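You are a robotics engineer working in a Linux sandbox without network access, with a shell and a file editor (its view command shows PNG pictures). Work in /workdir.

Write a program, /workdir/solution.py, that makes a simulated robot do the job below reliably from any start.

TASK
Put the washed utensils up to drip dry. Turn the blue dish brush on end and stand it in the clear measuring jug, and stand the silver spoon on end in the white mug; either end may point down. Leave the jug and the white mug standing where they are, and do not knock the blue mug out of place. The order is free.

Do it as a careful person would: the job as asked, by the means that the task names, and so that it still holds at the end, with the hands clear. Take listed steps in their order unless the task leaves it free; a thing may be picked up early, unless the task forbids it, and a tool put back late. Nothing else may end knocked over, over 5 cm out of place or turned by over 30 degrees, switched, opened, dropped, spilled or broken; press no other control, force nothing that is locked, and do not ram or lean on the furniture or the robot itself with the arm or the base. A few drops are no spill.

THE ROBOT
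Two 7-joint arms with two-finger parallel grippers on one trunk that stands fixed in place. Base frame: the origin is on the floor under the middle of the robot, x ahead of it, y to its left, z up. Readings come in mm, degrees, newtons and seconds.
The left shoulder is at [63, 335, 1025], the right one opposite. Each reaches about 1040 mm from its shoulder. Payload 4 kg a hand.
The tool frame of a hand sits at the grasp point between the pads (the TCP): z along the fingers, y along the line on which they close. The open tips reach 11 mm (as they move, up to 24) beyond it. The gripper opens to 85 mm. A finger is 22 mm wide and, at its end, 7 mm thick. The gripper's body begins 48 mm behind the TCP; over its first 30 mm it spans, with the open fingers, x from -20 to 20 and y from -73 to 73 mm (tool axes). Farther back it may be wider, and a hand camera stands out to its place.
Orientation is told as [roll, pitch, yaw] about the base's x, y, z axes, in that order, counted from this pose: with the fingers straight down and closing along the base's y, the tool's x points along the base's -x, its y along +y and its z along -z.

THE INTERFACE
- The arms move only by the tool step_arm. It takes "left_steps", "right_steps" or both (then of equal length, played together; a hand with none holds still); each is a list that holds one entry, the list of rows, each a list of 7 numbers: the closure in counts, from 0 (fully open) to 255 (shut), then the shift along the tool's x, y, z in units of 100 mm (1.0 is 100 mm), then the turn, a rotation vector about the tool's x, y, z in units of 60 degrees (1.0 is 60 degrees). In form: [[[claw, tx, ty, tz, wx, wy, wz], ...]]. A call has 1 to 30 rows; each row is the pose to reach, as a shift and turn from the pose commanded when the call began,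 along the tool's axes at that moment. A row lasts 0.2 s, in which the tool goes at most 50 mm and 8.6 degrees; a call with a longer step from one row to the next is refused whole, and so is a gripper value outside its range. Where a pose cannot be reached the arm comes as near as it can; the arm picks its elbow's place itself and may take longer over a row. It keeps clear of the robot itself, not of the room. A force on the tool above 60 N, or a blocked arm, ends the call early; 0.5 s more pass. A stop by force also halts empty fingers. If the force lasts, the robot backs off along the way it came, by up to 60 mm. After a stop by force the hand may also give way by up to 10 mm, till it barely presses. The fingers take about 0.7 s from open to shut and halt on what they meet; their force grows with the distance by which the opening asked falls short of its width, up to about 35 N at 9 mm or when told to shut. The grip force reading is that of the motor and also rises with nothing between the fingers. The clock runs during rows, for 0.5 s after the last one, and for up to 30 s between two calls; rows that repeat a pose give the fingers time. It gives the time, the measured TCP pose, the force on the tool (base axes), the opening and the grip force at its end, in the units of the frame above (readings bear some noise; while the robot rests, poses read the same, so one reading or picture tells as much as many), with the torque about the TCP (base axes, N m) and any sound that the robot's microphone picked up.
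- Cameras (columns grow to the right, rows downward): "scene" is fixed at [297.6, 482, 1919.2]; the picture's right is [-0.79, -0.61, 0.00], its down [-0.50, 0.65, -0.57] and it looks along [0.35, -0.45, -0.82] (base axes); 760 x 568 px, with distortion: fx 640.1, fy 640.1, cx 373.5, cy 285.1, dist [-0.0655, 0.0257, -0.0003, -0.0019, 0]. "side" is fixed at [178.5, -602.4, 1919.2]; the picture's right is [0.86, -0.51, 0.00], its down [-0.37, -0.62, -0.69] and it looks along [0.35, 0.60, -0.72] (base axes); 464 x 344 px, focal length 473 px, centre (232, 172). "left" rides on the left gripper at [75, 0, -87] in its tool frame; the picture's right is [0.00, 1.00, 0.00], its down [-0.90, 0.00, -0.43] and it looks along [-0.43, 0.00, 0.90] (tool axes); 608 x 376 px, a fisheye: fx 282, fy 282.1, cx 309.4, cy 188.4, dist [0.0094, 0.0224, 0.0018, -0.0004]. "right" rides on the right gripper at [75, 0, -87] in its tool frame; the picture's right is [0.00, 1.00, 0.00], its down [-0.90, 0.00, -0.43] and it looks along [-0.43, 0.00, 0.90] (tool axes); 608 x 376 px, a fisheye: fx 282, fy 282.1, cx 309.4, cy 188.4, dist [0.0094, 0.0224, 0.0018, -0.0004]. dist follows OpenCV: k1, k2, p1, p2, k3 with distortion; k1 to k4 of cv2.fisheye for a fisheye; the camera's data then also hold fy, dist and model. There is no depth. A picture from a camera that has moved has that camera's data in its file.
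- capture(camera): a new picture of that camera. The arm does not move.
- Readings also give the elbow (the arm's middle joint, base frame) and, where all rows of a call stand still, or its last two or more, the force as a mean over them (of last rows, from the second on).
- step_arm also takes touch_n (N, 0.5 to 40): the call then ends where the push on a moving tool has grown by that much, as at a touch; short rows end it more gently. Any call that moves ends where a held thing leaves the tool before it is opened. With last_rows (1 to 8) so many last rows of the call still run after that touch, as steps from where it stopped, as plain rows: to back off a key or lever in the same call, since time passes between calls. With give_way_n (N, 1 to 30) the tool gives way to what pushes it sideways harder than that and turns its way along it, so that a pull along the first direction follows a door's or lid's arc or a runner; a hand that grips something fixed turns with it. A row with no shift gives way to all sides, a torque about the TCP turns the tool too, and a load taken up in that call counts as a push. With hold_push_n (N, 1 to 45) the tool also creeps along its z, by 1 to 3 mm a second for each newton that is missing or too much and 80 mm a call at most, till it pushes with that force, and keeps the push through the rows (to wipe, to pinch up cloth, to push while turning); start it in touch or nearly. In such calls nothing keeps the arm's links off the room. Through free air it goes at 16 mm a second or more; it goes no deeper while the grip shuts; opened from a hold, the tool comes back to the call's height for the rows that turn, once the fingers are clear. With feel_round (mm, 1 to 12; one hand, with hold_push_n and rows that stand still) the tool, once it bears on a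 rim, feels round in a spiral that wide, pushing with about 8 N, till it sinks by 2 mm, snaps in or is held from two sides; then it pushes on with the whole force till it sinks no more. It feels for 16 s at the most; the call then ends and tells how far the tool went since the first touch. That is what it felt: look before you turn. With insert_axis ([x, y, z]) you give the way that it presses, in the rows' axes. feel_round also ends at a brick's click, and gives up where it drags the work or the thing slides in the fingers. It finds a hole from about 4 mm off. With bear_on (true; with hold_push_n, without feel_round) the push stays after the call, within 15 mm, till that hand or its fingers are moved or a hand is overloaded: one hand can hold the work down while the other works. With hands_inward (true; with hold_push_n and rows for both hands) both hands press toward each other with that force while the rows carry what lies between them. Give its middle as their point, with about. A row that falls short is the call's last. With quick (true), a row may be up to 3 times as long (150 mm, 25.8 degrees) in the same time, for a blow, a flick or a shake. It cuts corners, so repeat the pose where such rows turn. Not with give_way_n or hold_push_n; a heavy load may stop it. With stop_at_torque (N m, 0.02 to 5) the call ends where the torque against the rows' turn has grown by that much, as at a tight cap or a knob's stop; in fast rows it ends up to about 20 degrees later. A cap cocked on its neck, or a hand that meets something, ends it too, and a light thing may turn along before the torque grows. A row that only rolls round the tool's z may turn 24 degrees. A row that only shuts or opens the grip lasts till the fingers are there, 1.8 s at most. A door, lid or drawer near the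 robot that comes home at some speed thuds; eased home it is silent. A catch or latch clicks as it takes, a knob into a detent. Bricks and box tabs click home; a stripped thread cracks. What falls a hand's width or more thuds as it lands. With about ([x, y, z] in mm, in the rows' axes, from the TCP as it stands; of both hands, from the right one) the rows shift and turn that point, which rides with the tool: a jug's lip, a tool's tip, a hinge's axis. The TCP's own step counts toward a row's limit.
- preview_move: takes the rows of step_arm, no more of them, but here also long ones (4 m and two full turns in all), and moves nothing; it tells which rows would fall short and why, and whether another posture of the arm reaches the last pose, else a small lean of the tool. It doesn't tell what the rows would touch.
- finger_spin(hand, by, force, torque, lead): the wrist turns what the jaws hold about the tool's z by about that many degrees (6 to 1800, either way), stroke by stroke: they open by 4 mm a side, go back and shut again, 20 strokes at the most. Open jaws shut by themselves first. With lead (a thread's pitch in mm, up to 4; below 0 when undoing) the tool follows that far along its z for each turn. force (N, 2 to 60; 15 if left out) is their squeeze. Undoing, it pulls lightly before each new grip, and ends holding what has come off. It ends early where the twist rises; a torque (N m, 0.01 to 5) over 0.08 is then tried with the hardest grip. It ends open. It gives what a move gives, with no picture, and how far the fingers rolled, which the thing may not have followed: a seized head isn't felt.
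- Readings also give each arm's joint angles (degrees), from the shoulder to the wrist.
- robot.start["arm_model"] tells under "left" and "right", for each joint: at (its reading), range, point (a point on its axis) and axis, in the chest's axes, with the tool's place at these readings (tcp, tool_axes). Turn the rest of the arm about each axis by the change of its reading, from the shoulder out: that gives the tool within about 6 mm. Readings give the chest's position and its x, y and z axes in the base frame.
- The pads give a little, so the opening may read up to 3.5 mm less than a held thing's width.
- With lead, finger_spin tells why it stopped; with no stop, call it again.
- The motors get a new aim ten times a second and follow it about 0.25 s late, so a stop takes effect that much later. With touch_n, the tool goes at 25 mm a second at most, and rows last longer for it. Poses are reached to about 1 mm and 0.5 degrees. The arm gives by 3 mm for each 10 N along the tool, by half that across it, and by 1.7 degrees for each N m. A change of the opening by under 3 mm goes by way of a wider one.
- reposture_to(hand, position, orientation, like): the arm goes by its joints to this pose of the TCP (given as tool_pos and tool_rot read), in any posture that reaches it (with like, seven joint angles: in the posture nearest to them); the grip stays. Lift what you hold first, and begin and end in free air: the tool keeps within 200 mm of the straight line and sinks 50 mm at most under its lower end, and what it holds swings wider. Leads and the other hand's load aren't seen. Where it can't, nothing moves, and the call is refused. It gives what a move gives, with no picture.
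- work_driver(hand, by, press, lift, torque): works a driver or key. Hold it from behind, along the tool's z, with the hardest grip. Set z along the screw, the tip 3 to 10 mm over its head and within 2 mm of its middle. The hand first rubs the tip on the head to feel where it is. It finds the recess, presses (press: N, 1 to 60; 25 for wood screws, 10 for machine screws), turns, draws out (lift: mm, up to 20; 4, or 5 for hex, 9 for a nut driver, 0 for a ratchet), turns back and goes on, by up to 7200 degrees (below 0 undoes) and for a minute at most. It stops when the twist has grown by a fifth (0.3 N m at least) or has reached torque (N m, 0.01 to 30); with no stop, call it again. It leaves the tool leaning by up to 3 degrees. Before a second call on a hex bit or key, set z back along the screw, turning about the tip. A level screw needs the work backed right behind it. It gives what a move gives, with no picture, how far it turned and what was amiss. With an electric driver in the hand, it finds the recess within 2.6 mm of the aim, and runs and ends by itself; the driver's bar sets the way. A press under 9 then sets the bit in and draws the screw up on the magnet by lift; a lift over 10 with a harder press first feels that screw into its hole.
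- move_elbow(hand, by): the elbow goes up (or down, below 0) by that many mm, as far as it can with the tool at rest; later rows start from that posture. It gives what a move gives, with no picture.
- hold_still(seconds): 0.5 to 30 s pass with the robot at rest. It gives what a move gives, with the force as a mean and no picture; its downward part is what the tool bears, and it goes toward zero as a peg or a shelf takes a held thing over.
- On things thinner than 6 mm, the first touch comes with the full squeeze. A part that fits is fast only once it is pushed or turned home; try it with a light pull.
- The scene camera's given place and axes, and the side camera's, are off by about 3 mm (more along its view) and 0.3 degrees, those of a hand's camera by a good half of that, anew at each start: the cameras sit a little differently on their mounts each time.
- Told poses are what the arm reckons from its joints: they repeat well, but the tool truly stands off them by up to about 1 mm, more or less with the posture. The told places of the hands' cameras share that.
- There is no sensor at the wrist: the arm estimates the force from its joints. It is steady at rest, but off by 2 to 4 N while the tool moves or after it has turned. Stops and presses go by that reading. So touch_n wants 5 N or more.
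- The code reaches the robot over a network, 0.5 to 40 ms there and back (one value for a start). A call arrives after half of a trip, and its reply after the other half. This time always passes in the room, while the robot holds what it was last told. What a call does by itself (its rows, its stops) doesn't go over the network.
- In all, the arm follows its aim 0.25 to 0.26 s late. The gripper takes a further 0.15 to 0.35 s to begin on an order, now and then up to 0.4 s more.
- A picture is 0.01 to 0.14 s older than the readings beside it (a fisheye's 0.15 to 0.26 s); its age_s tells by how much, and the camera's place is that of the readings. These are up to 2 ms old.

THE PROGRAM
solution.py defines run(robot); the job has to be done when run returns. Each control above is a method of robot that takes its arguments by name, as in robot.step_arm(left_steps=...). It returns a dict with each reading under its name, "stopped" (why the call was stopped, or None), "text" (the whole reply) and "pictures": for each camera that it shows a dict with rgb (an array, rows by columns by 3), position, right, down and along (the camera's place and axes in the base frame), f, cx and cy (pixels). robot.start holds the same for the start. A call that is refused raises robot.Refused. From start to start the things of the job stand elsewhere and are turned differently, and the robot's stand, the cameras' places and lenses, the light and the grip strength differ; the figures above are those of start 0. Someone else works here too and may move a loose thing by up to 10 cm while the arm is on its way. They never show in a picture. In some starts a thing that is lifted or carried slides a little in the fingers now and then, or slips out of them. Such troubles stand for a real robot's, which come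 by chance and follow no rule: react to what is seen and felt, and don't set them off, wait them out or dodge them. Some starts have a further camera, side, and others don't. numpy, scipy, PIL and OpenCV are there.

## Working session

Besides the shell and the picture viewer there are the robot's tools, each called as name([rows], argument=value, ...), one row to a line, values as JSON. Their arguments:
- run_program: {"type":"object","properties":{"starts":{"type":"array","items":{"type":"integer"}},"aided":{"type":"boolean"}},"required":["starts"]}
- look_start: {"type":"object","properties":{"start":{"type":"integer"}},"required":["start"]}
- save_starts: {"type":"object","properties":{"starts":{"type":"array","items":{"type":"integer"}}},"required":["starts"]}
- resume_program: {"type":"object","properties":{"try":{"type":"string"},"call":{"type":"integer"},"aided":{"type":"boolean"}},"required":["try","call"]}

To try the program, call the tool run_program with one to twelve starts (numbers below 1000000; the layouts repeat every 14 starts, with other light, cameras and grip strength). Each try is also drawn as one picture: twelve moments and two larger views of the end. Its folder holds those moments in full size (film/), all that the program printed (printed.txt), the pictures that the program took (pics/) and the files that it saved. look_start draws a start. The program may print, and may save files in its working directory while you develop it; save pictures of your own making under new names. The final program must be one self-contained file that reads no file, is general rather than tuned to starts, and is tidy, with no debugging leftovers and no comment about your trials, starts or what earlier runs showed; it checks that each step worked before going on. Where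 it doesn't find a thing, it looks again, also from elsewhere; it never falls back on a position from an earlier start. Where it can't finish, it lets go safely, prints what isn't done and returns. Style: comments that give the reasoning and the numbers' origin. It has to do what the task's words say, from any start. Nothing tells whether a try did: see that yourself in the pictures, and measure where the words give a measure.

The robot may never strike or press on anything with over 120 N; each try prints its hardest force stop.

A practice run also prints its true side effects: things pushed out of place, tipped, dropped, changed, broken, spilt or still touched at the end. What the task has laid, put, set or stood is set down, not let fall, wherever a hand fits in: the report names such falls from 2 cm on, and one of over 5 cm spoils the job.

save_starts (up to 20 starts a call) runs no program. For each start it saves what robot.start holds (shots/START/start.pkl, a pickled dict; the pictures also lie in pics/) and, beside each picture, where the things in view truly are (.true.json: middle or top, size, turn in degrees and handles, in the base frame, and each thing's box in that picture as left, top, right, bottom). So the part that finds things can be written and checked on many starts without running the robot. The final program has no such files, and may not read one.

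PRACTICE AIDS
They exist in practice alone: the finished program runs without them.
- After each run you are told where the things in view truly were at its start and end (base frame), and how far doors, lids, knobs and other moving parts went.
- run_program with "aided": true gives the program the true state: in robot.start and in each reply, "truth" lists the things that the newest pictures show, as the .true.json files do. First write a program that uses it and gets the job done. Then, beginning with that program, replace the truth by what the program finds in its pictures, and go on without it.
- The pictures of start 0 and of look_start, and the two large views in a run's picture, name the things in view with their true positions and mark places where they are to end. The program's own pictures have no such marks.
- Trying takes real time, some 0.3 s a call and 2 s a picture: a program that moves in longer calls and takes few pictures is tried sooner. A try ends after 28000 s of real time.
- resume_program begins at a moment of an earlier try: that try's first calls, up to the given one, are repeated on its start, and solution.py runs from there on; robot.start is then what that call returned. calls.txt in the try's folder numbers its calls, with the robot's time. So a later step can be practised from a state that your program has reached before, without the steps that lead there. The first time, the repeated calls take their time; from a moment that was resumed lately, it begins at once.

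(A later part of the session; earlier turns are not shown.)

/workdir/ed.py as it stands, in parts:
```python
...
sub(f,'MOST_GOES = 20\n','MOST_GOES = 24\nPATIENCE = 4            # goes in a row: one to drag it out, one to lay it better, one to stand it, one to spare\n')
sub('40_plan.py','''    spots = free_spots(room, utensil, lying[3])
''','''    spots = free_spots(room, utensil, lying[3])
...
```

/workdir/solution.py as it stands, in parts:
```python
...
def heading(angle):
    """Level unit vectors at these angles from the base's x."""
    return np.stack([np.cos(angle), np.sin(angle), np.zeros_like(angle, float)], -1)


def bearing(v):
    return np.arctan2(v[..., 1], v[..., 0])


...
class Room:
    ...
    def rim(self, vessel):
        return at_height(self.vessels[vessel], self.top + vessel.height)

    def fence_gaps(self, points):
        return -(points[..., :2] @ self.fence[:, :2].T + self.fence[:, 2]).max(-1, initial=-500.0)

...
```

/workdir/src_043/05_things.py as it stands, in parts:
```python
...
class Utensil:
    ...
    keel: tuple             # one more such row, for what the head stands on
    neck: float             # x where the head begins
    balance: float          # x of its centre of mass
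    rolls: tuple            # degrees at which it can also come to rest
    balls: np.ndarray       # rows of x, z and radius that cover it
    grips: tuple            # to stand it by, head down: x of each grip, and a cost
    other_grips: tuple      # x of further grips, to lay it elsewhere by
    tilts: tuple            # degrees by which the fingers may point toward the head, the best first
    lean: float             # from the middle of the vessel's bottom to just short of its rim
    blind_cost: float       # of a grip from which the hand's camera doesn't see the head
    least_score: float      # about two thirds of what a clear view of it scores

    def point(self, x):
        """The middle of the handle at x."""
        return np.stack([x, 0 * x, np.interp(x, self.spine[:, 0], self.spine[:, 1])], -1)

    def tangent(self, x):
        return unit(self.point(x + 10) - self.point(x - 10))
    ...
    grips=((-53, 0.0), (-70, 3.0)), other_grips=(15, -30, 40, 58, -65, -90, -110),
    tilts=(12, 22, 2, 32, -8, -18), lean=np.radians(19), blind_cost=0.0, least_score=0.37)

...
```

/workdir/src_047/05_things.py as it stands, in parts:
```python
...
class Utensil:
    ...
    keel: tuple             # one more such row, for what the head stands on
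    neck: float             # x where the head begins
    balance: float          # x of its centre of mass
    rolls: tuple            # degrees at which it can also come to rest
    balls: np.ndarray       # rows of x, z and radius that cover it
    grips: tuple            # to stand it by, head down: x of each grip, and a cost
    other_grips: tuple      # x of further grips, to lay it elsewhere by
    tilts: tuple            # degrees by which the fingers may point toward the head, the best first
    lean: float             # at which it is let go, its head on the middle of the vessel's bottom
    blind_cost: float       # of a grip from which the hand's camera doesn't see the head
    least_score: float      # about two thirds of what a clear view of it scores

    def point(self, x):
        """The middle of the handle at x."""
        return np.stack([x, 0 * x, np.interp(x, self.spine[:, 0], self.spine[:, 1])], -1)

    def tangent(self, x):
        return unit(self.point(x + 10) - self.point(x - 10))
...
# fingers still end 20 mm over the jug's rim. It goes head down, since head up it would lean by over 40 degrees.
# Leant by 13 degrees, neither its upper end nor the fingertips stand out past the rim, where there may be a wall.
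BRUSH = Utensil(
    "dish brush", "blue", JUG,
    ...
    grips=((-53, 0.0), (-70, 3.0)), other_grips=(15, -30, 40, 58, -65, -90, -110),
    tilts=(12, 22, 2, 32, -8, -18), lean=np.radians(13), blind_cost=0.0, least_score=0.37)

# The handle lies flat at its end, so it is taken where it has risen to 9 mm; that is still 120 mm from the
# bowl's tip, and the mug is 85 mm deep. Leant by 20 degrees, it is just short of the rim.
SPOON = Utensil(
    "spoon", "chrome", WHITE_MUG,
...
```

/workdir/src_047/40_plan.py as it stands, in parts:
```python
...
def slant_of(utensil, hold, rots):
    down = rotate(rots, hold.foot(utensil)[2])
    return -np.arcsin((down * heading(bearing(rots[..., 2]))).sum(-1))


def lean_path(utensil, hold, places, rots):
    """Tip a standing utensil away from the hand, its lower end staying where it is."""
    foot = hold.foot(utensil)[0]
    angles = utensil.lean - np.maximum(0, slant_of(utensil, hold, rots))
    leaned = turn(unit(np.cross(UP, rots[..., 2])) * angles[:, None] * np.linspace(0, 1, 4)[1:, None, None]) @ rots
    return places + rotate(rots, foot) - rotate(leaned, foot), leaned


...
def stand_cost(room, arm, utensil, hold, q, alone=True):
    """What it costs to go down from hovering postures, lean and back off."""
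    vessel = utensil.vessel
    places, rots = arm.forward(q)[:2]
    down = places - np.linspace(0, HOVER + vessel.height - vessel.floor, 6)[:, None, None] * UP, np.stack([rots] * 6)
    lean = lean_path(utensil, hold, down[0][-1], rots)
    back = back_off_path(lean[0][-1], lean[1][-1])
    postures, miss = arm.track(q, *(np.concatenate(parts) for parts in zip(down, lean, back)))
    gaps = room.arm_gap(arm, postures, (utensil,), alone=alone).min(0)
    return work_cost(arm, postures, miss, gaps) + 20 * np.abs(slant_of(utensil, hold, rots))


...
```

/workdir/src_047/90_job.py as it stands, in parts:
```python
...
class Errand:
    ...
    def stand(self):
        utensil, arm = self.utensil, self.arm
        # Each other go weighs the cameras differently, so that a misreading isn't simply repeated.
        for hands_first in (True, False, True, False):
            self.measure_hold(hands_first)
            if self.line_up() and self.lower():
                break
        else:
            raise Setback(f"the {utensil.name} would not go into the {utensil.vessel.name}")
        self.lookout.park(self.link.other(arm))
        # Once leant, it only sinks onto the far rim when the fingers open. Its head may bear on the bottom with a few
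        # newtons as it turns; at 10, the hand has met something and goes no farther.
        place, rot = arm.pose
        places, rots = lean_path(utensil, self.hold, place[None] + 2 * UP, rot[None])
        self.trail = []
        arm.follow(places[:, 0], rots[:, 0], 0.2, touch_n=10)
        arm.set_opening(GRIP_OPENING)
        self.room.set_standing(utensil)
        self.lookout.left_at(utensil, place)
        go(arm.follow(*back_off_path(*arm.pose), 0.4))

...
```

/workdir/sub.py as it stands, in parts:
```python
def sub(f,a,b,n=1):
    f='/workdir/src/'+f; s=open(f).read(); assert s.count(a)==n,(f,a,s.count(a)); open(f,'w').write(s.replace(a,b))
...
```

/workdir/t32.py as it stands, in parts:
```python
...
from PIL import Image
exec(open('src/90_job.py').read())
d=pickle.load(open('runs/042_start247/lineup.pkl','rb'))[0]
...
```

run_program(starts=[259,260,262,263,264,265,266,267,268,269,275,289])

```text
start 259: the program ran to its end; ended at 360 s after 183 calls; force stops 0; side effects: none; picture: runs/047_start259/film.png
truly, at the start (base frame, mm): dish brush middle [641.0, -120.0, 930.0], turned -90.0 degrees; measuring jug middle [983.0, -173.0, 982.0], turned -72.0 degrees; spoon middle [516.0, -198.0, 919.0], turned 85.0 degrees; mug middle [558.0, 133.0, 957.0], turned 27.0 degrees; mug middle [580.0, 257.0, 957.0], turned -9.0 degrees
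truly, at the end (base frame, mm): dish brush middle [939.0, -158.0, 1029.0], turned -3.0 degrees; measuring jug middle [983.0, -173.0, 982.0], turned -72.0 degrees; spoon middle [561.0, 113.0, 993.0], turned 142.0 degrees; mug middle [555.0, 135.0, 957.0], turned 23.0 degrees; mug middle [580.0, 257.0, 957.0], turned -9.0 degrees
truly, parts that move: kettle lid turns from 0 (shut) to 82 (open) degrees: -0 at the start, -0 to -0 on the way, -0 at the end; kettle switch turns from 0 (shut) to 14 (open) degrees: 0 at the start, 0 to 0 on the way, 0 at the end; tap spout turns from 0 (shut) to 60 (open) degrees: 0 at the start, 0 to 0 on the way, 0 at the end; top sink unit drawer slides from 0 (shut) to 475 (open) mm: 0 at the start, 0 to 0 on the way, 0 at the end; second sink unit drawer slides from 0 (shut) to 475 (open) mm: 0 at the start, 0 to 0 on the way, 0 at the end
Setback: the spoon slipped out of the fingers
Setback: the spoon slipped out of the fingers
Done: the dish brush stands in the measuring jug.
Done: the spoon stands in the white mug.

start 260: the program ran to its end; ended at 274 s after 135 calls; force stops 0; side effects: none; picture: runs/047_start260/film.png
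truly, at the start (base frame, mm): dish brush middle [754.0, -107.0, 930.0], turned -13.0 degrees; measuring jug middle [835.0, 29.0, 982.0], turned 180.0 degrees; spoon middle [534.0, -125.0, 919.0], turned -124.0 degrees; mug middle [517.0, 179.0, 957.0], turned -72.0 degrees; mug middle [567.0, 360.0, 957.0], turned 4.0 degrees
truly, at the end (base frame, mm): dish brush middle [886.0, 48.0, 1035.0], turned -148.0 degrees; measuring jug middle [836.0, 29.0, 982.0], turned 180.0 degrees; spoon middle [533.0, 210.0, 993.0], turned -148.0 degrees; mug middle [517.0, 179.0, 957.0], turned -72.0 degrees; mug middle [567.0, 360.0, 957.0], turned 4.0 degrees
truly, parts that move: kettle lid turns from 0 (shut) to 82 (open) degrees: -0 at the start, -0 to -0 on the way, -0 at the end; kettle switch turns from 0 (shut) to 14 (open) degrees: 0 at the start, 0 to 0 on the way, 0 at the end; top sink unit drawer slides from 0 (shut) to 475 (open) mm: 0 at the start, 0 to 0 on the way, 0 at the end; second sink unit drawer slides from 0 (shut) to 475 (open) mm: 0 at the start, 0 to 0 on the way, 0 at the end
Done: the dish brush stands in the measuring jug.
Done: the spoon stands in the white mug.

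start 262: the program ran to its end; ended at 290 s after 137 calls; force stops 0; side effects: none; picture: runs/047_start262/film.png
truly, at the start (base frame, mm): dish brush middle [612.0, -20.0, 930.0], turned -90.0 degrees; measuring jug middle [957.0, -76.0, 982.0], turned 148.0 degrees; spoon middle [519.0, -42.0, 919.0], turned 113.0 degrees; mug middle [541.0, 220.0, 957.0], turned 18.0 degrees; mug middle [535.0, 389.0, 957.0], turned -167.0 degrees
truly, at the end (base frame, mm): dish brush middle [1006.0, -68.0, 1036.0], turned -162.0 degrees; measuring jug middle [957.0, -75.0, 982.0], turned 148.0 degrees; spoon middle [551.0, 221.0, 993.0], turned -177.0 degrees; mug middle [541.0, 220.0, 957.0], turned 18.0 degrees; mug middle [535.0, 389.0, 957.0], turned -167.0 degrees
truly, parts that move: kettle lid turns from 0 (shut) to 82 (open) degrees: -0 at the start, -0 to -0 on the way, -0 at the end; kettle switch turns from 0 (shut) to 14 (open) degrees: 0 at the start, 0 to 0 on the way, 0 at the end; tap spout turns from 0 (shut) to 60 (open) degrees: 0 at the start, 0 to 0 on the way, 0 at the end; tap lever turns from 0 (shut) to 40 (open) degrees: -0 at the start, -0 to -0 on the way, -0 at the end; top sink unit drawer slides from 0 (shut) to 475 (open) mm: 0 at the start, 0 to 0 on the way, 0 at the end; second sink unit drawer slides from 0 (shut) to 475 (open) mm: 0 at the start, 0 to 0 on the way, 0 at the end
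Done: the dish brush stands in the measuring jug.
Done: the spoon stands in the white mug.

start 263: the program ran to its end; ended at 298 s after 149 calls; force stops 0; side effects: none; picture: runs/047_start263/film.png
truly, at the start (base frame, mm): dish brush middle [680.0, -28.0, 930.0], turned -90.0 degrees; measuring jug middle [793.0, -76.0, 982.0], turned 96.0 degrees; spoon middle [609.0, -129.0, 919.0], turned -83.0 degrees; mug middle [537.0, 153.0, 957.0], turned -72.0 degrees; mug middle [614.0, 313.0, 957.0], turned 130.0 degrees
truly, at the end (base frame, mm): dish brush middle [765.0, -64.0, 1028.0], turned -42.0 degrees; measuring jug middle [793.0, -76.0, 982.0], turned 97.0 degrees; spoon middle [553.0, 184.0, 992.0], turned -148.0 degrees; mug middle [537.0, 153.0, 957.0], turned -72.0 degrees; mug middle [614.0, 313.0, 957.0], turned 130.0 degrees
truly, parts that move: kettle lid turns from 0 (shut) to 82 (open) degrees: -0 at the start, -0 to -0 on the way, -0 at the end; kettle switch turns from 0 (shut) to 14 (open) degrees: 0 at the start, 0 to 0 on the way, 0 at the end; top sink unit drawer slides from 0 (shut) to 475 (open) mm: 0 at the start, 0 to 0 on the way, 0 at the end; tap spout turns from 0 (shut) to 60 (open) degrees: 0 at the start, 0 to 0 on the way, 0 at the end; second sink unit drawer slides from 0 (shut) to 475 (open) mm: 0 at the start, 0 to 0 on the way, 0 at the end
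Setback: the dish brush is no longer where it was
Done: the dish brush stands in the measuring jug.
Done: the spoon stands in the white mug.

start 264: the program ran to its end; ended at 479 s after 231 calls; force stops 0; side effects: none; picture: runs/047_start264/film.png
truly, at the start (base frame, mm): dish brush middle [686.0, -133.0, 931.0], turned 112.0 degrees; measuring jug middle [891.0, -164.0, 982.0], turned -17.0 degrees; spoon middle [535.0, -92.0, 919.0], turned -108.0 degrees; mug middle [543.0, 110.0, 957.0], turned -60.0 degrees; mug middle [618.0, 315.0, 957.0], turned 150.0 degrees
truly, at the end (base frame, mm): dish brush middle [832.0, -145.0, 1026.0], turned -20.0 degrees; measuring jug middle [891.0, -164.0, 982.0], turned -17.0 degrees; spoon middle [554.0, 143.0, 992.0], turned -139.0 degrees; mug middle [543.0, 110.0, 957.0], turned -60.0 degrees; mug middle [618.0, 315.0, 957.0], turned 150.0 degrees
truly, parts that move: kettle lid turns from 0 (shut) to 82 (open) degrees: -0 at the start, -0 to -0 on the way, -0 at the end; kettle switch turns from 0 (shut) to 14 (open) degrees: 0 at the start, 0 to 0 on the way, 0 at the end; tap spout turns from 0 (shut) to 60 (open) degrees: 0 at the start, 0 to 0 on the way, 0 at the end; top sink unit drawer slides from 0 (shut) to 475 (open) mm: 0 at the start, 0 to 0 on the way, 0 at the end; second sink unit drawer slides from 0 (shut) to 475 (open) mm: 0 at the start, 0 to 0 on the way, 0 at the end; tap lever turns from 0 (shut) to 40 (open) degrees: -0 at the start, -0 to -0 on the way, -0 at the end
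Setback: the dish brush slipped out of the fingers
Setback: the dish brush slipped out of the fingers
Setback: the dish brush slipped out of the fingers
Done: the dish brush stands in the measuring jug.
Done: the spoon stands in the white mug.

start 265: the program ran to its end; ended at 274 s after 136 calls; force stops 0; side effects: none; picture: runs/047_start265/film.png
truly, at the start (base frame, mm): dish brush middle [680.0, 22.0, 930.0], turned -90.0 degrees; measuring jug middle [932.0, -105.0, 982.0], turned -154.0 degrees; spoon middle [544.0, -34.0, 919.0], turned 69.0 degrees; mug middle [581.0, 186.0, 957.0], turned -175.0 degrees; mug middle [627.0, 393.0, 957.0], turned -70.0 degrees
truly, at the end (base frame, mm): dish brush middle [913.0, -74.0, 1029.0], turned -37.0 degrees; measuring jug middle [932.0, -105.0, 982.0], turned -154.0 degrees; spoon middle [626.0, 189.0, 993.0], turned -174.0 degrees; mug middle [581.0, 186.0, 957.0], turned -175.0 degrees; mug middle [627.0, 393.0, 957.0], turned -70.0 degrees
truly, parts that move: tap spout turns from 0 (shut) to 60 (open) degrees: 0 at the start, 0 to 0 on the way, 0 at the end; kettle lid turns from 0 (shut) to 82 (open) degrees: -0 at the start, -0 to -0 on the way, -0 at the end; kettle switch turns from 0 (shut) to 14 (open) degrees: 0 at the start, 0 to 0 on the way, 0 at the end; tap lever turns from 0 (shut) to 40 (open) degrees: -0 at the start, -0 to -0 on the way, -0 at the end; top sink unit drawer slides from 0 (shut) to 475 (open) mm: 0 at the start, 0 to 0 on the way, 0 at the end; second sink unit drawer slides from 0 (shut) to 475 (open) mm: 0 at the start, 0 to 0 on the way, 0 at the end
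Done: the dish brush stands in the measuring jug.
Done: the spoon stands in the white mug.

start 266: the program ran to its end; ended at 323 s after 159 calls; force stops 0; side effects: none; picture: runs/047_start266/film.png
truly, at the start (base frame, mm): dish brush middle [774.0, -145.0, 930.0], turned -151.0 degrees; measuring jug middle [835.0, 17.0, 982.0], turned 180.0 degrees; spoon middle [516.0, -35.0, 919.0], turned -66.0 degrees; mug middle [590.0, 177.0, 957.0], turned -60.0 degrees; mug middle [614.0, 316.0, 957.0], turned -18.0 degrees
truly, at the end (base frame, mm): dish brush middle [894.0, 14.0, 1032.0], turned -170.0 degrees; measuring jug middle [836.0, 17.0, 982.0], turned 180.0 degrees; spoon middle [612.0, 216.0, 1005.0], turned -145.0 degrees; mug middle [590.0, 177.0, 957.0], turned -60.0 degrees; mug middle [614.0, 316.0, 957.0], turned -18.0 degrees
truly, parts that move: kettle lid turns from 0 (shut) to 82 (open) degrees: -0 at the start, -0 to -0 on the way, -0 at the end; kettle switch turns from 0 (shut) to 14 (open) degrees: 0 at the start, 0 to 0 on the way, 0 at the end; top sink unit drawer slides from 0 (shut) to 475 (open) mm: 0 at the start, 0 to 0 on the way, 0 at the end; tap spout turns from 0 (shut) to 60 (open) degrees: 0 at the start, 0 to 0 on the way, 0 at the end; second sink unit drawer slides from 0 (shut) to 475 (open) mm: 0 at the start, 0 to 0 on the way, 0 at the end
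Done: the dish brush stands in the measuring jug.
Done: the spoon stands in the white mug.

start 267: the program ran to its end; ended at 484 s after 247 calls; force stops 0; side effects: none; picture: runs/047_start267/film.png
truly, at the start (base frame, mm): dish brush middle [639.0, -120.0, 930.0], turned -90.0 degrees; measuring jug middle [808.0, -64.0, 982.0], turned -28.0 degrees; spoon middle [544.0, -182.0, 919.0], turned 69.0 degrees; mug middle [523.0, 36.0, 957.0], turned -69.0 degrees; mug middle [595.0, 183.0, 957.0], turned 9.0 degrees
truly, at the end (base frame, mm): dish brush middle [828.0, -38.0, 1029.0], turned -149.0 degrees; measuring jug middle [808.0, -64.0, 982.0], turned -28.0 degrees; spoon middle [544.0, 52.0, 993.0], turned 169.0 degrees; mug middle [523.0, 36.0, 957.0], turned -69.0 degrees; mug middle [595.0, 183.0, 957.0], turned 9.0 degrees
truly, parts that move: kettle lid turns from 0 (shut) to 82 (open) degrees: -0 at the start, -0 to -0 on the way, -0 at the end; kettle switch turns from 0 (shut) to 14 (open) degrees: 0 at the start, 0 to 0 on the way, 0 at the end; top sink unit drawer slides from 0 (shut) to 475 (open) mm: 0 at the start, 0 to 0 on the way, 0 at the end; second sink unit drawer slides from 0 (shut) to 475 (open) mm: 0 at the start, 0 to 0 on the way, 0 at the end; tap spout turns from 0 (shut) to 60 (open) degrees: 0 at the start, 0 to 0 on the way, 0 at the end
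Setback: the dish brush is no longer where it was
Setback: the dish brush slipped out of the fingers
Setback: the spoon slipped out of the fingers
Setback: the spoon slipped out of the fingers
Setback: the spoon slipped out of the fingers
Done: the dish brush stands in the measuring jug.
Done: the spoon stands in the white mug.

start 268: the program ran to its end; ended at 267 s after 131 calls; force stops 0; side effects: none; picture: runs/047_start268/film.png
truly, at the start (base frame, mm): dish brush middle [648.0, 58.0, 930.0], turned -82.0 degrees; measuring jug middle [859.0, -160.0, 982.0], turned -104.0 degrees; spoon middle [538.0, -262.0, 919.0], turned 88.0 degrees; mug middle [522.0, 68.0, 957.0], turned 54.0 degrees; mug middle [533.0, 224.0, 957.0], turned -90.0 degrees
truly, at the end (base frame, mm): dish brush middle [900.0, -154.0, 1034.0], turned 164.0 degrees; measuring jug middle [860.0, -160.0, 982.0], turned -104.0 degrees; spoon middle [538.0, 56.0, 993.0], turned 180.0 degrees; mug middle [521.0, 68.0, 957.0], turned 54.0 degrees; mug middle [533.0, 224.0, 957.0], turned -90.0 degrees
truly, parts that move: kettle lid turns from 0 (shut) to 82 (open) degrees: -0 at the start, -0 to -0 on the way, -0 at the end; kettle switch turns from 0 (shut) to 14 (open) degrees: 0 at the start, 0 to 0 on the way, 0 at the end; tap spout turns from 0 (shut) to 60 (open) degrees: 0 at the start, 0 to 0 on the way, 0 at the end; top sink unit drawer slides from 0 (shut) to 475 (open) mm: 0 at the start, 0 to 0 on the way, 0 at the end; second sink unit drawer slides from 0 (shut) to 475 (open) mm: 0 at the start, 0 to 0 on the way, 0 at the end
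Done: the dish brush stands in the measuring jug.
Done: the spoon stands in the white mug.

start 269: the program ran to its end; ended at 398 s after 197 calls; force stops 0; side effects: none; picture: runs/047_start269/film.png
truly, at the start (base frame, mm): dish brush middle [616.0, -120.0, 930.0], turned -90.0 degrees; measuring jug middle [946.0, -172.0, 982.0], turned -64.0 degrees; spoon middle [541.0, -235.0, 919.0], turned 88.0 degrees; mug middle [519.0, 133.0, 957.0], turned -102.0 degrees; mug middle [561.0, 300.0, 957.0], turned 10.0 degrees
truly, at the end (base frame, mm): dish brush middle [976.0, -139.0, 1036.0], turned -147.0 degrees; measuring jug middle [946.0, -171.0, 982.0], turned -64.0 degrees; spoon middle [547.0, 140.0, 992.0], turned 154.0 degrees; mug middle [519.0, 133.0, 957.0], turned -102.0 degrees; mug middle [561.0, 300.0, 957.0], turned 10.0 degrees
truly, parts that move: kettle lid turns from 0 (shut) to 82 (open) degrees: -0 at the start, -0 to -0 on the way, -0 at the end; kettle switch turns from 0 (shut) to 14 (open) degrees: 0 at the start, 0 to 0 on the way, 0 at the end; tap spout turns from 0 (shut) to 60 (open) degrees: 0 at the start, 0 to 0 on the way, 0 at the end; top sink unit drawer slides from 0 (shut) to 475 (open) mm: 0 at the start, 0 to 0 on the way, 0 at the end; second sink unit drawer slides from 0 (shut) to 475 (open) mm: 0 at the start, 0 to 0 on the way, 0 at the end
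Setback: the dish brush is no longer where it was
Setback: the dish brush slipped out of the fingers
Setback: the spoon slipped out of the fingers
Done: the dish brush stands in the measuring jug.
Done: the spoon stands in the white mug.

start 275: the program ran to its end; ended at 256 s after 136 calls; force stops 0; side effects: none; picture: runs/047_start275/film.png
truly, at the start (base frame, mm): dish brush middle [567.0, 377.0, 930.0], turned 177.0 degrees; measuring jug middle [695.0, 723.0, 982.0], turned 171.0 degrees; spoon middle [635.0, 202.0, 919.0], turned 12.0 degrees; mug middle [456.0, 256.0, 957.0], turned 69.0 degrees; mug middle [308.0, 318.0, 957.0], turned 153.0 degrees; kettle lid middle [355.0, 591.0, 1125.0], turned to -0.0 degrees (shut 0.0, open 82.0); kettle middle [383.0, 590.0, 1024.0], turned 0.0 degrees; kettle switch middle [407.0, 493.0, 948.0], turned to 0.0 degrees (shut 0.0, open 14.0); kettle base middle [352.0, 590.0, 921.0], turned 0.0 degrees
truly, at the end (base frame, mm): dish brush middle [750.0, 713.0, 1022.0], turned -174.0 degrees; measuring jug middle [695.0, 723.0, 982.0], turned 170.0 degrees; spoon middle [447.0, 266.0, 993.0], turned -78.0 degrees; mug middle [456.0, 256.0, 957.0], turned 69.0 degrees; mug middle [308.0, 318.0, 957.0], turned 153.0 degrees; kettle lid middle [355.0, 591.0, 1125.0], turned to -0.0 degrees (shut 0.0, open 82.0); kettle middle [383.0, 590.0, 1024.0], turned 0.0 degrees; kettle switch middle [407.0, 493.0, 948.0], turned to 0.0 degrees (shut 0.0, open 14.0); kettle base middle [352.0, 590.0, 921.0], turned 0.0 degrees
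truly, parts that move: kettle lid turns from 0 (shut) to 82 (open) degrees: -0 at the start, -0 to -0 on the way, -0 at the end; kettle switch turns from 0 (shut) to 14 (open) degrees: 0 at the start, 0 to 0 on the way, 0 at the end; tap spout turns from 0 (shut) to 60 (open) degrees: 0 at the start, 0 to 0 on the way, 0 at the end; top sink unit drawer slides from 0 (shut) to 475 (open) mm: 0 at the start, 0 to 0 on the way, 0 at the end; second sink unit drawer slides from 0 (shut) to 475 (open) mm: 0 at the start, 0 to 0 on the way, 0 at the end
Done: the dish brush stands in the measuring jug.
Done: the spoon stands in the white mug.

start 289: the program ran to its end; ended at 257 s after 133 calls; force stops 0; side effects: none; picture: runs/047_start289/film.png
truly, at the start (base frame, mm): dish brush middle [567.0, 377.0, 930.0], turned 177.0 degrees; measuring jug middle [695.0, 723.0, 982.0], turned 171.0 degrees; spoon middle [635.0, 202.0, 919.0], turned 12.0 degrees; mug middle [456.0, 256.0, 957.0], turned 69.0 degrees; mug middle [308.0, 318.0, 957.0], turned 153.0 degrees; kettle lid middle [355.0, 591.0, 1125.0], turned to -0.0 degrees (shut 0.0, open 82.0); kettle middle [383.0, 590.0, 1024.0], turned 0.0 degrees; kettle switch middle [407.0, 493.0, 948.0], turned to 0.0 degrees (shut 0.0, open 14.0); kettle base middle [352.0, 590.0, 921.0], turned 0.0 degrees
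truly, at the end (base frame, mm): dish brush middle [745.0, 716.0, 1018.0], turned -177.0 degrees; measuring jug middle [695.0, 723.0, 982.0], turned 170.0 degrees; spoon middle [441.0, 275.0, 1004.0], turned -71.0 degrees; mug middle [456.0, 256.0, 957.0], turned 69.0 degrees; mug middle [308.0, 318.0, 957.0], turned 153.0 degrees; kettle lid middle [355.0, 591.0, 1125.0], turned to -0.0 degrees (shut 0.0, open 82.0); kettle middle [383.0, 590.0, 1024.0], turned 0.0 degrees; kettle switch middle [407.0, 493.0, 948.0], turned to 0.0 degrees (shut 0.0, open 14.0); kettle base middle [352.0, 590.0, 921.0], turned 0.0 degrees
truly, parts that move: kettle lid turns from 0 (shut) to 82 (open) degrees: -0 at the start, -0 to -0 on the way, -0 at the end; kettle switch turns from 0 (shut) to 14 (open) degrees: 0 at the start, 0 to 0 on the way, 0 at the end; tap spout turns from 0 (shut) to 60 (open) degrees: 0 at the start, 0 to 0 on the way, 0 at the end; top sink unit drawer slides from 0 (shut) to 475 (open) mm: 0 at the start, 0 to 0 on the way, 0 at the end; second sink unit drawer slides from 0 (shut) to 475 (open) mm: 0 at the start, 0 to 0 on the way, 0 at the end
Done: the dish brush stands in the measuring jug.
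Done: the spoon stands in the white mug.
```

```bash
cd /workdir && cmp solution.py sol_047.py && echo same; grep -c '^ok' v/s2.txt; wc -l < v/s2.txt; grep -E "FAIL|NO|CRASH|GAP|UNPARK|SHORT|CLOSE|LETFALL" v/s2.txt | cut -c1-160; python3 - <<'E'
import cv2,glob,numpy as np
ims=[]
for n in (289,275,264,263,259,268):
    d='runs/047_start%d'%n
    f=sorted(glob.glob(d+'/pics/*_left.png')+glob.glob(d+'/pics/*_right.png'))[-1]
    im=cv2.resize(cv2.imread(f),(456,282),interpolation=cv2.INTER_AREA); cv2.putText(im,str(n),(5,22),0,.8,(0,0,255),2); ims.append(im)
cv2.imwrite('v/end047.png',np.vstack([np.hstack(ims[i:i+3]) for i in (0,3)]))
E
for n in 289 275 265 263 268 262; do echo -n "$n: "; awk '{t=$2; if($4=="step_arm") printf "%d:%.1f ",$1,t-p; else if($4=="hold_still") printf "| "; p=t}' runs/047_start$n/calls.txt | cut -d'|' -f9-12; done
```

```text
same
42
42
289:  40:7.2 41:2.9 42:2.9 43:1.0 44:1.5 45:1.5 46:1.1 47:8.1 | 53:3.2 54:6.0 55:5.3 56:1.2 | 61:3.2 62:1.3 63:1.7 64:3.0 | 69:2.4 
275:  38:11.4 | 43:6.9 44:2.0 45:3.2 46:1.1 47:0.8 48:2.0 49:1.2 50:7.9 | 56:3.4 57:6.1 58:5.5 59:1.1 | 64:2.9 65:1.3 66:1.9 67:3.1 
265:  39:7.4 40:4.3 41:1.2 42:0.8 43:1.5 44:1.2 45:5.6 46:3.9 47:3.5 48:3.2 | 54:3.5 55:6.6 56:5.4 57:1.3 | 62:4.1 63:2.3 64:1.3 65:1.7 66:5.8 67:4.5 | 72:1.3 
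263:  39:8.3 40:3.7 | 43:4.1 44:3.5 | 50:12.9 | 55:6.7 56:4.6 57:1.1 58:0.7 59:1.5 60:1.3 61:8.1 62:3.7 
268:  39:7.2 40:4.6 41:1.1 42:0.7 43:1.6 44:1.1 45:5.5 46:3.8 47:4.4 | 53:5.5 54:0.7 55:6.0 56:5.5 57:1.2 | 62:3.0 63:1.3 64:1.9 65:5.4 66:3.7 | 71:2.3 
262:  40:7.1 41:4.6 42:1.2 43:0.7 44:1.5 45:1.2 46:7.2 47:4.5 | 53:2.5 54:6.1 55:5.5 56:1.3 | 61:4.2 62:2.3 63:1.5 64:1.9 65:6.1 66:3.9 | 71:5.2 72:4.3 
```

View /workdir/v/end047.png

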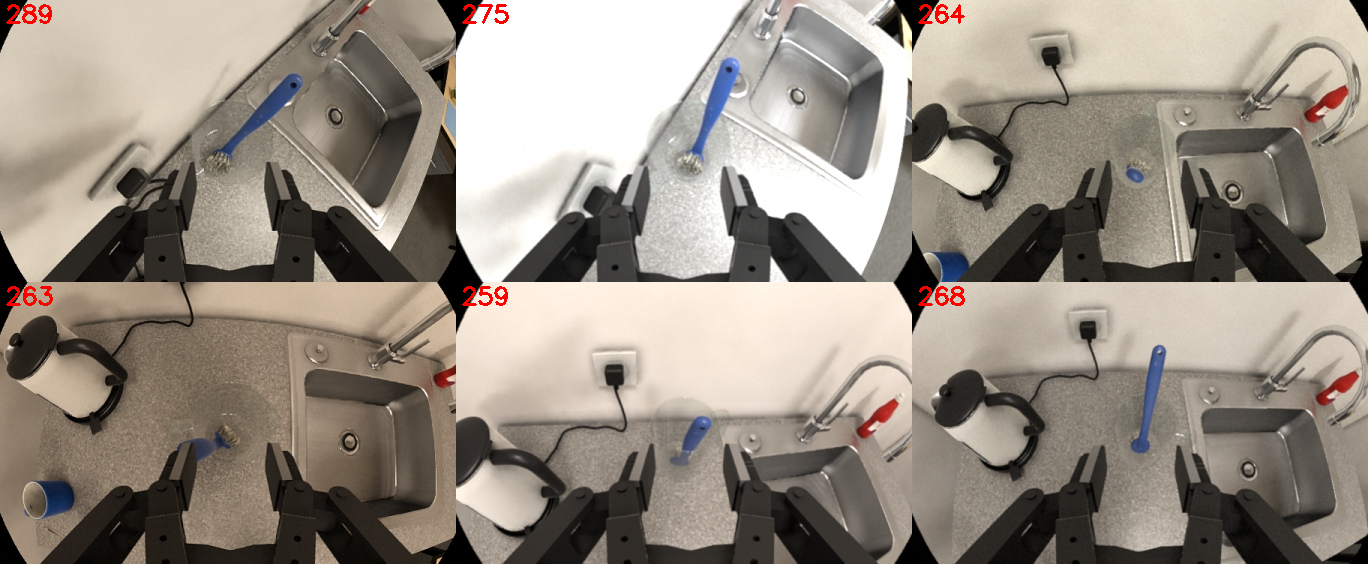

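```bash
cd /workdir && pkill -f sim.py; python3 - <<'E'
from sub import *
sub('05_things.py','''    lean: float             # at which it is let go, its head on the middle of the vessel's bottom
''','''    lean: float             # from the middle of the vessel's bottom to just short of its rim
''')
sub('05_things.py','''# Leant by 13 degrees, neither its upper end nor the fingertips stand out past the rim, where there may be a wall.
''','')
sub('05_things.py','lean=np.radians(13)','lean=np.radians(19)')
sub('05_things.py','''# The handle lies flat at its end, so it is taken where it has risen to 9 mm; that is still 120 mm from the
# bowl's tip, and the mug is 85 mm deep. Leant by 20 degrees, it is just short of the rim.
''','''# The handle lies flat at its end, so it is taken where it has risen to 9 mm; that is still
# 120 mm from the bowl's tip, and the mug is 85 mm deep.
''')
sub('40_plan.py','''def lean_path(utensil, hold, places, rots):
    """Tip a standing utensil away from the hand, its lower end staying where it is."""
    foot = hold.foot(utensil)[0]
    angles = utensil.lean - np.maximum(0, slant_of(utensil, hold, rots))
''','''def lean_path(room, utensil, hold, places, rots):
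    """Tip a standing utensil away from the hand, its lower end staying where it is."""
    foot, vessel = hold.foot(utensil)[0], utensil.vessel
    # Its upper end and the fingertips then stand out 30 mm past the rim; toward a wall, two thirds of the lean must do.
    beyond = room.rim(vessel) + (vessel.rim_radius + 30) * heading(bearing(rots[..., 2]))
    angles = utensil.lean * np.where(room.fence_gaps(beyond) > 0, 1, 2 / 3)
    angles -= np.maximum(0, slant_of(utensil, hold, rots))
''')
sub('40_plan.py','lean_path(utensil, hold, down[0][-1], rots)','lean_path(room, utensil, hold, down[0][-1], rots)')
sub('90_job.py','lean_path(utensil, self.hold,','lean_path(self.room, utensil, self.hold,')
sub('90_job.py','''        # Once leant, it only sinks onto the far rim when the fingers open. Its head may bear on the bottom with a few
        # newtons as it turns; at 10, the hand has met something and goes no farther.
''','''        # Leant nearly against the rim, it has no way left to fall when the fingers open. Its head may bear on the
        # bottom with a few newtons as it turns; at 10, the hand has met something and goes no farther.
''')
E
sh mk.sh final; python3 lint.py; cp solution.py sol_048.py; cp sol_047.py solution.py; diff sol_043.py sol_048.py
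export OMP_NUM_THREADS=1; (timeout 540 python3 sim.py 0 "[9,23,37,7,21,51,65,35]+list(range(0,7))" > v/s0.txt 2>&1 & timeout 540 python3 sim.py 1 "[9,23,37,7,21]+list(range(200,228))" > v/s1.txt 2>&1; wait); for f in v/s0.txt v/s1.txt; do echo $f $(grep -c '^ok' $f) $(wc -l < $f); grep -E "FAIL|NO|CRASH|GAP|UNPARK|SHORT|CLOSE|LETFALL" $f | cut -c1-200; done
```

```text
1867 solution.py
1868 lines; max 120
929c929
<         rims = [self.rim(vessel) + (vessel.rim_radius + 20) * RING for vessel in self.vessels]
---
>         rims = [self.rim(vessel) + (vessel.rim_radius + 10) * RING for vessel in self.vessels]
1236c1236
< def lean_path(utensil, hold, places, rots):
---
> def lean_path(room, utensil, hold, places, rots):
1238,1239c1238,1242
<     foot = hold.foot(utensil)[0]
<     angles = utensil.lean - np.maximum(0, slant_of(utensil, hold, rots))
---
>     foot, vessel = hold.foot(utensil)[0], utensil.vessel
>     # Its upper end and the fingertips then stand out 30 mm past the rim; toward a wall, two thirds of the lean must do.
>     beyond = room.rim(vessel) + (vessel.rim_radius + 30) * heading(bearing(rots[..., 2]))
>     angles = utensil.lean * np.where(room.fence_gaps(beyond) > 0, 1, 2 / 3)
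>     angles -= np.maximum(0, slant_of(utensil, hold, rots))
1254c1257
<     lean = lean_path(utensil, hold, down[0][-1], rots)
---
>     lean = lean_path(room, utensil, hold, down[0][-1], rots)
1786c1789,1790
<         # Leant nearly against the rim, it has no way left to fall when the fingers open.
---
>         # Leant nearly against the rim, it has no way left to fall when the fingers open. Its head may bear on the
>         # bottom with a few newtons as it turns; at 10, the hand has met something and goes no farther.
1788c1792
<         places, rots = lean_path(utensil, self.hold, place[None] + 2 * UP, rot[None])
---
>         places, rots = lean_path(self.room, utensil, self.hold, place[None] + 2 * UP, rot[None])
1790c1794
<         arm.follow(places[:, 0], rots[:, 0], 0.4)
---
>         arm.follow(places[:, 0], rots[:, 0], 0.2, touch_n=10)
v/s0.txt 13 13
ok   1 L1 51s dl4 mv:spoon slip dl5 mv:mug vmoved dl9 CLOSE dr10 sr3 slip sr4  
v/s1.txt 9 9
```

```bash
cd /workdir && cp sol_048.py solution.py && rm -rf src_048 && cp -r src src_048
```

```text
(no output)
```

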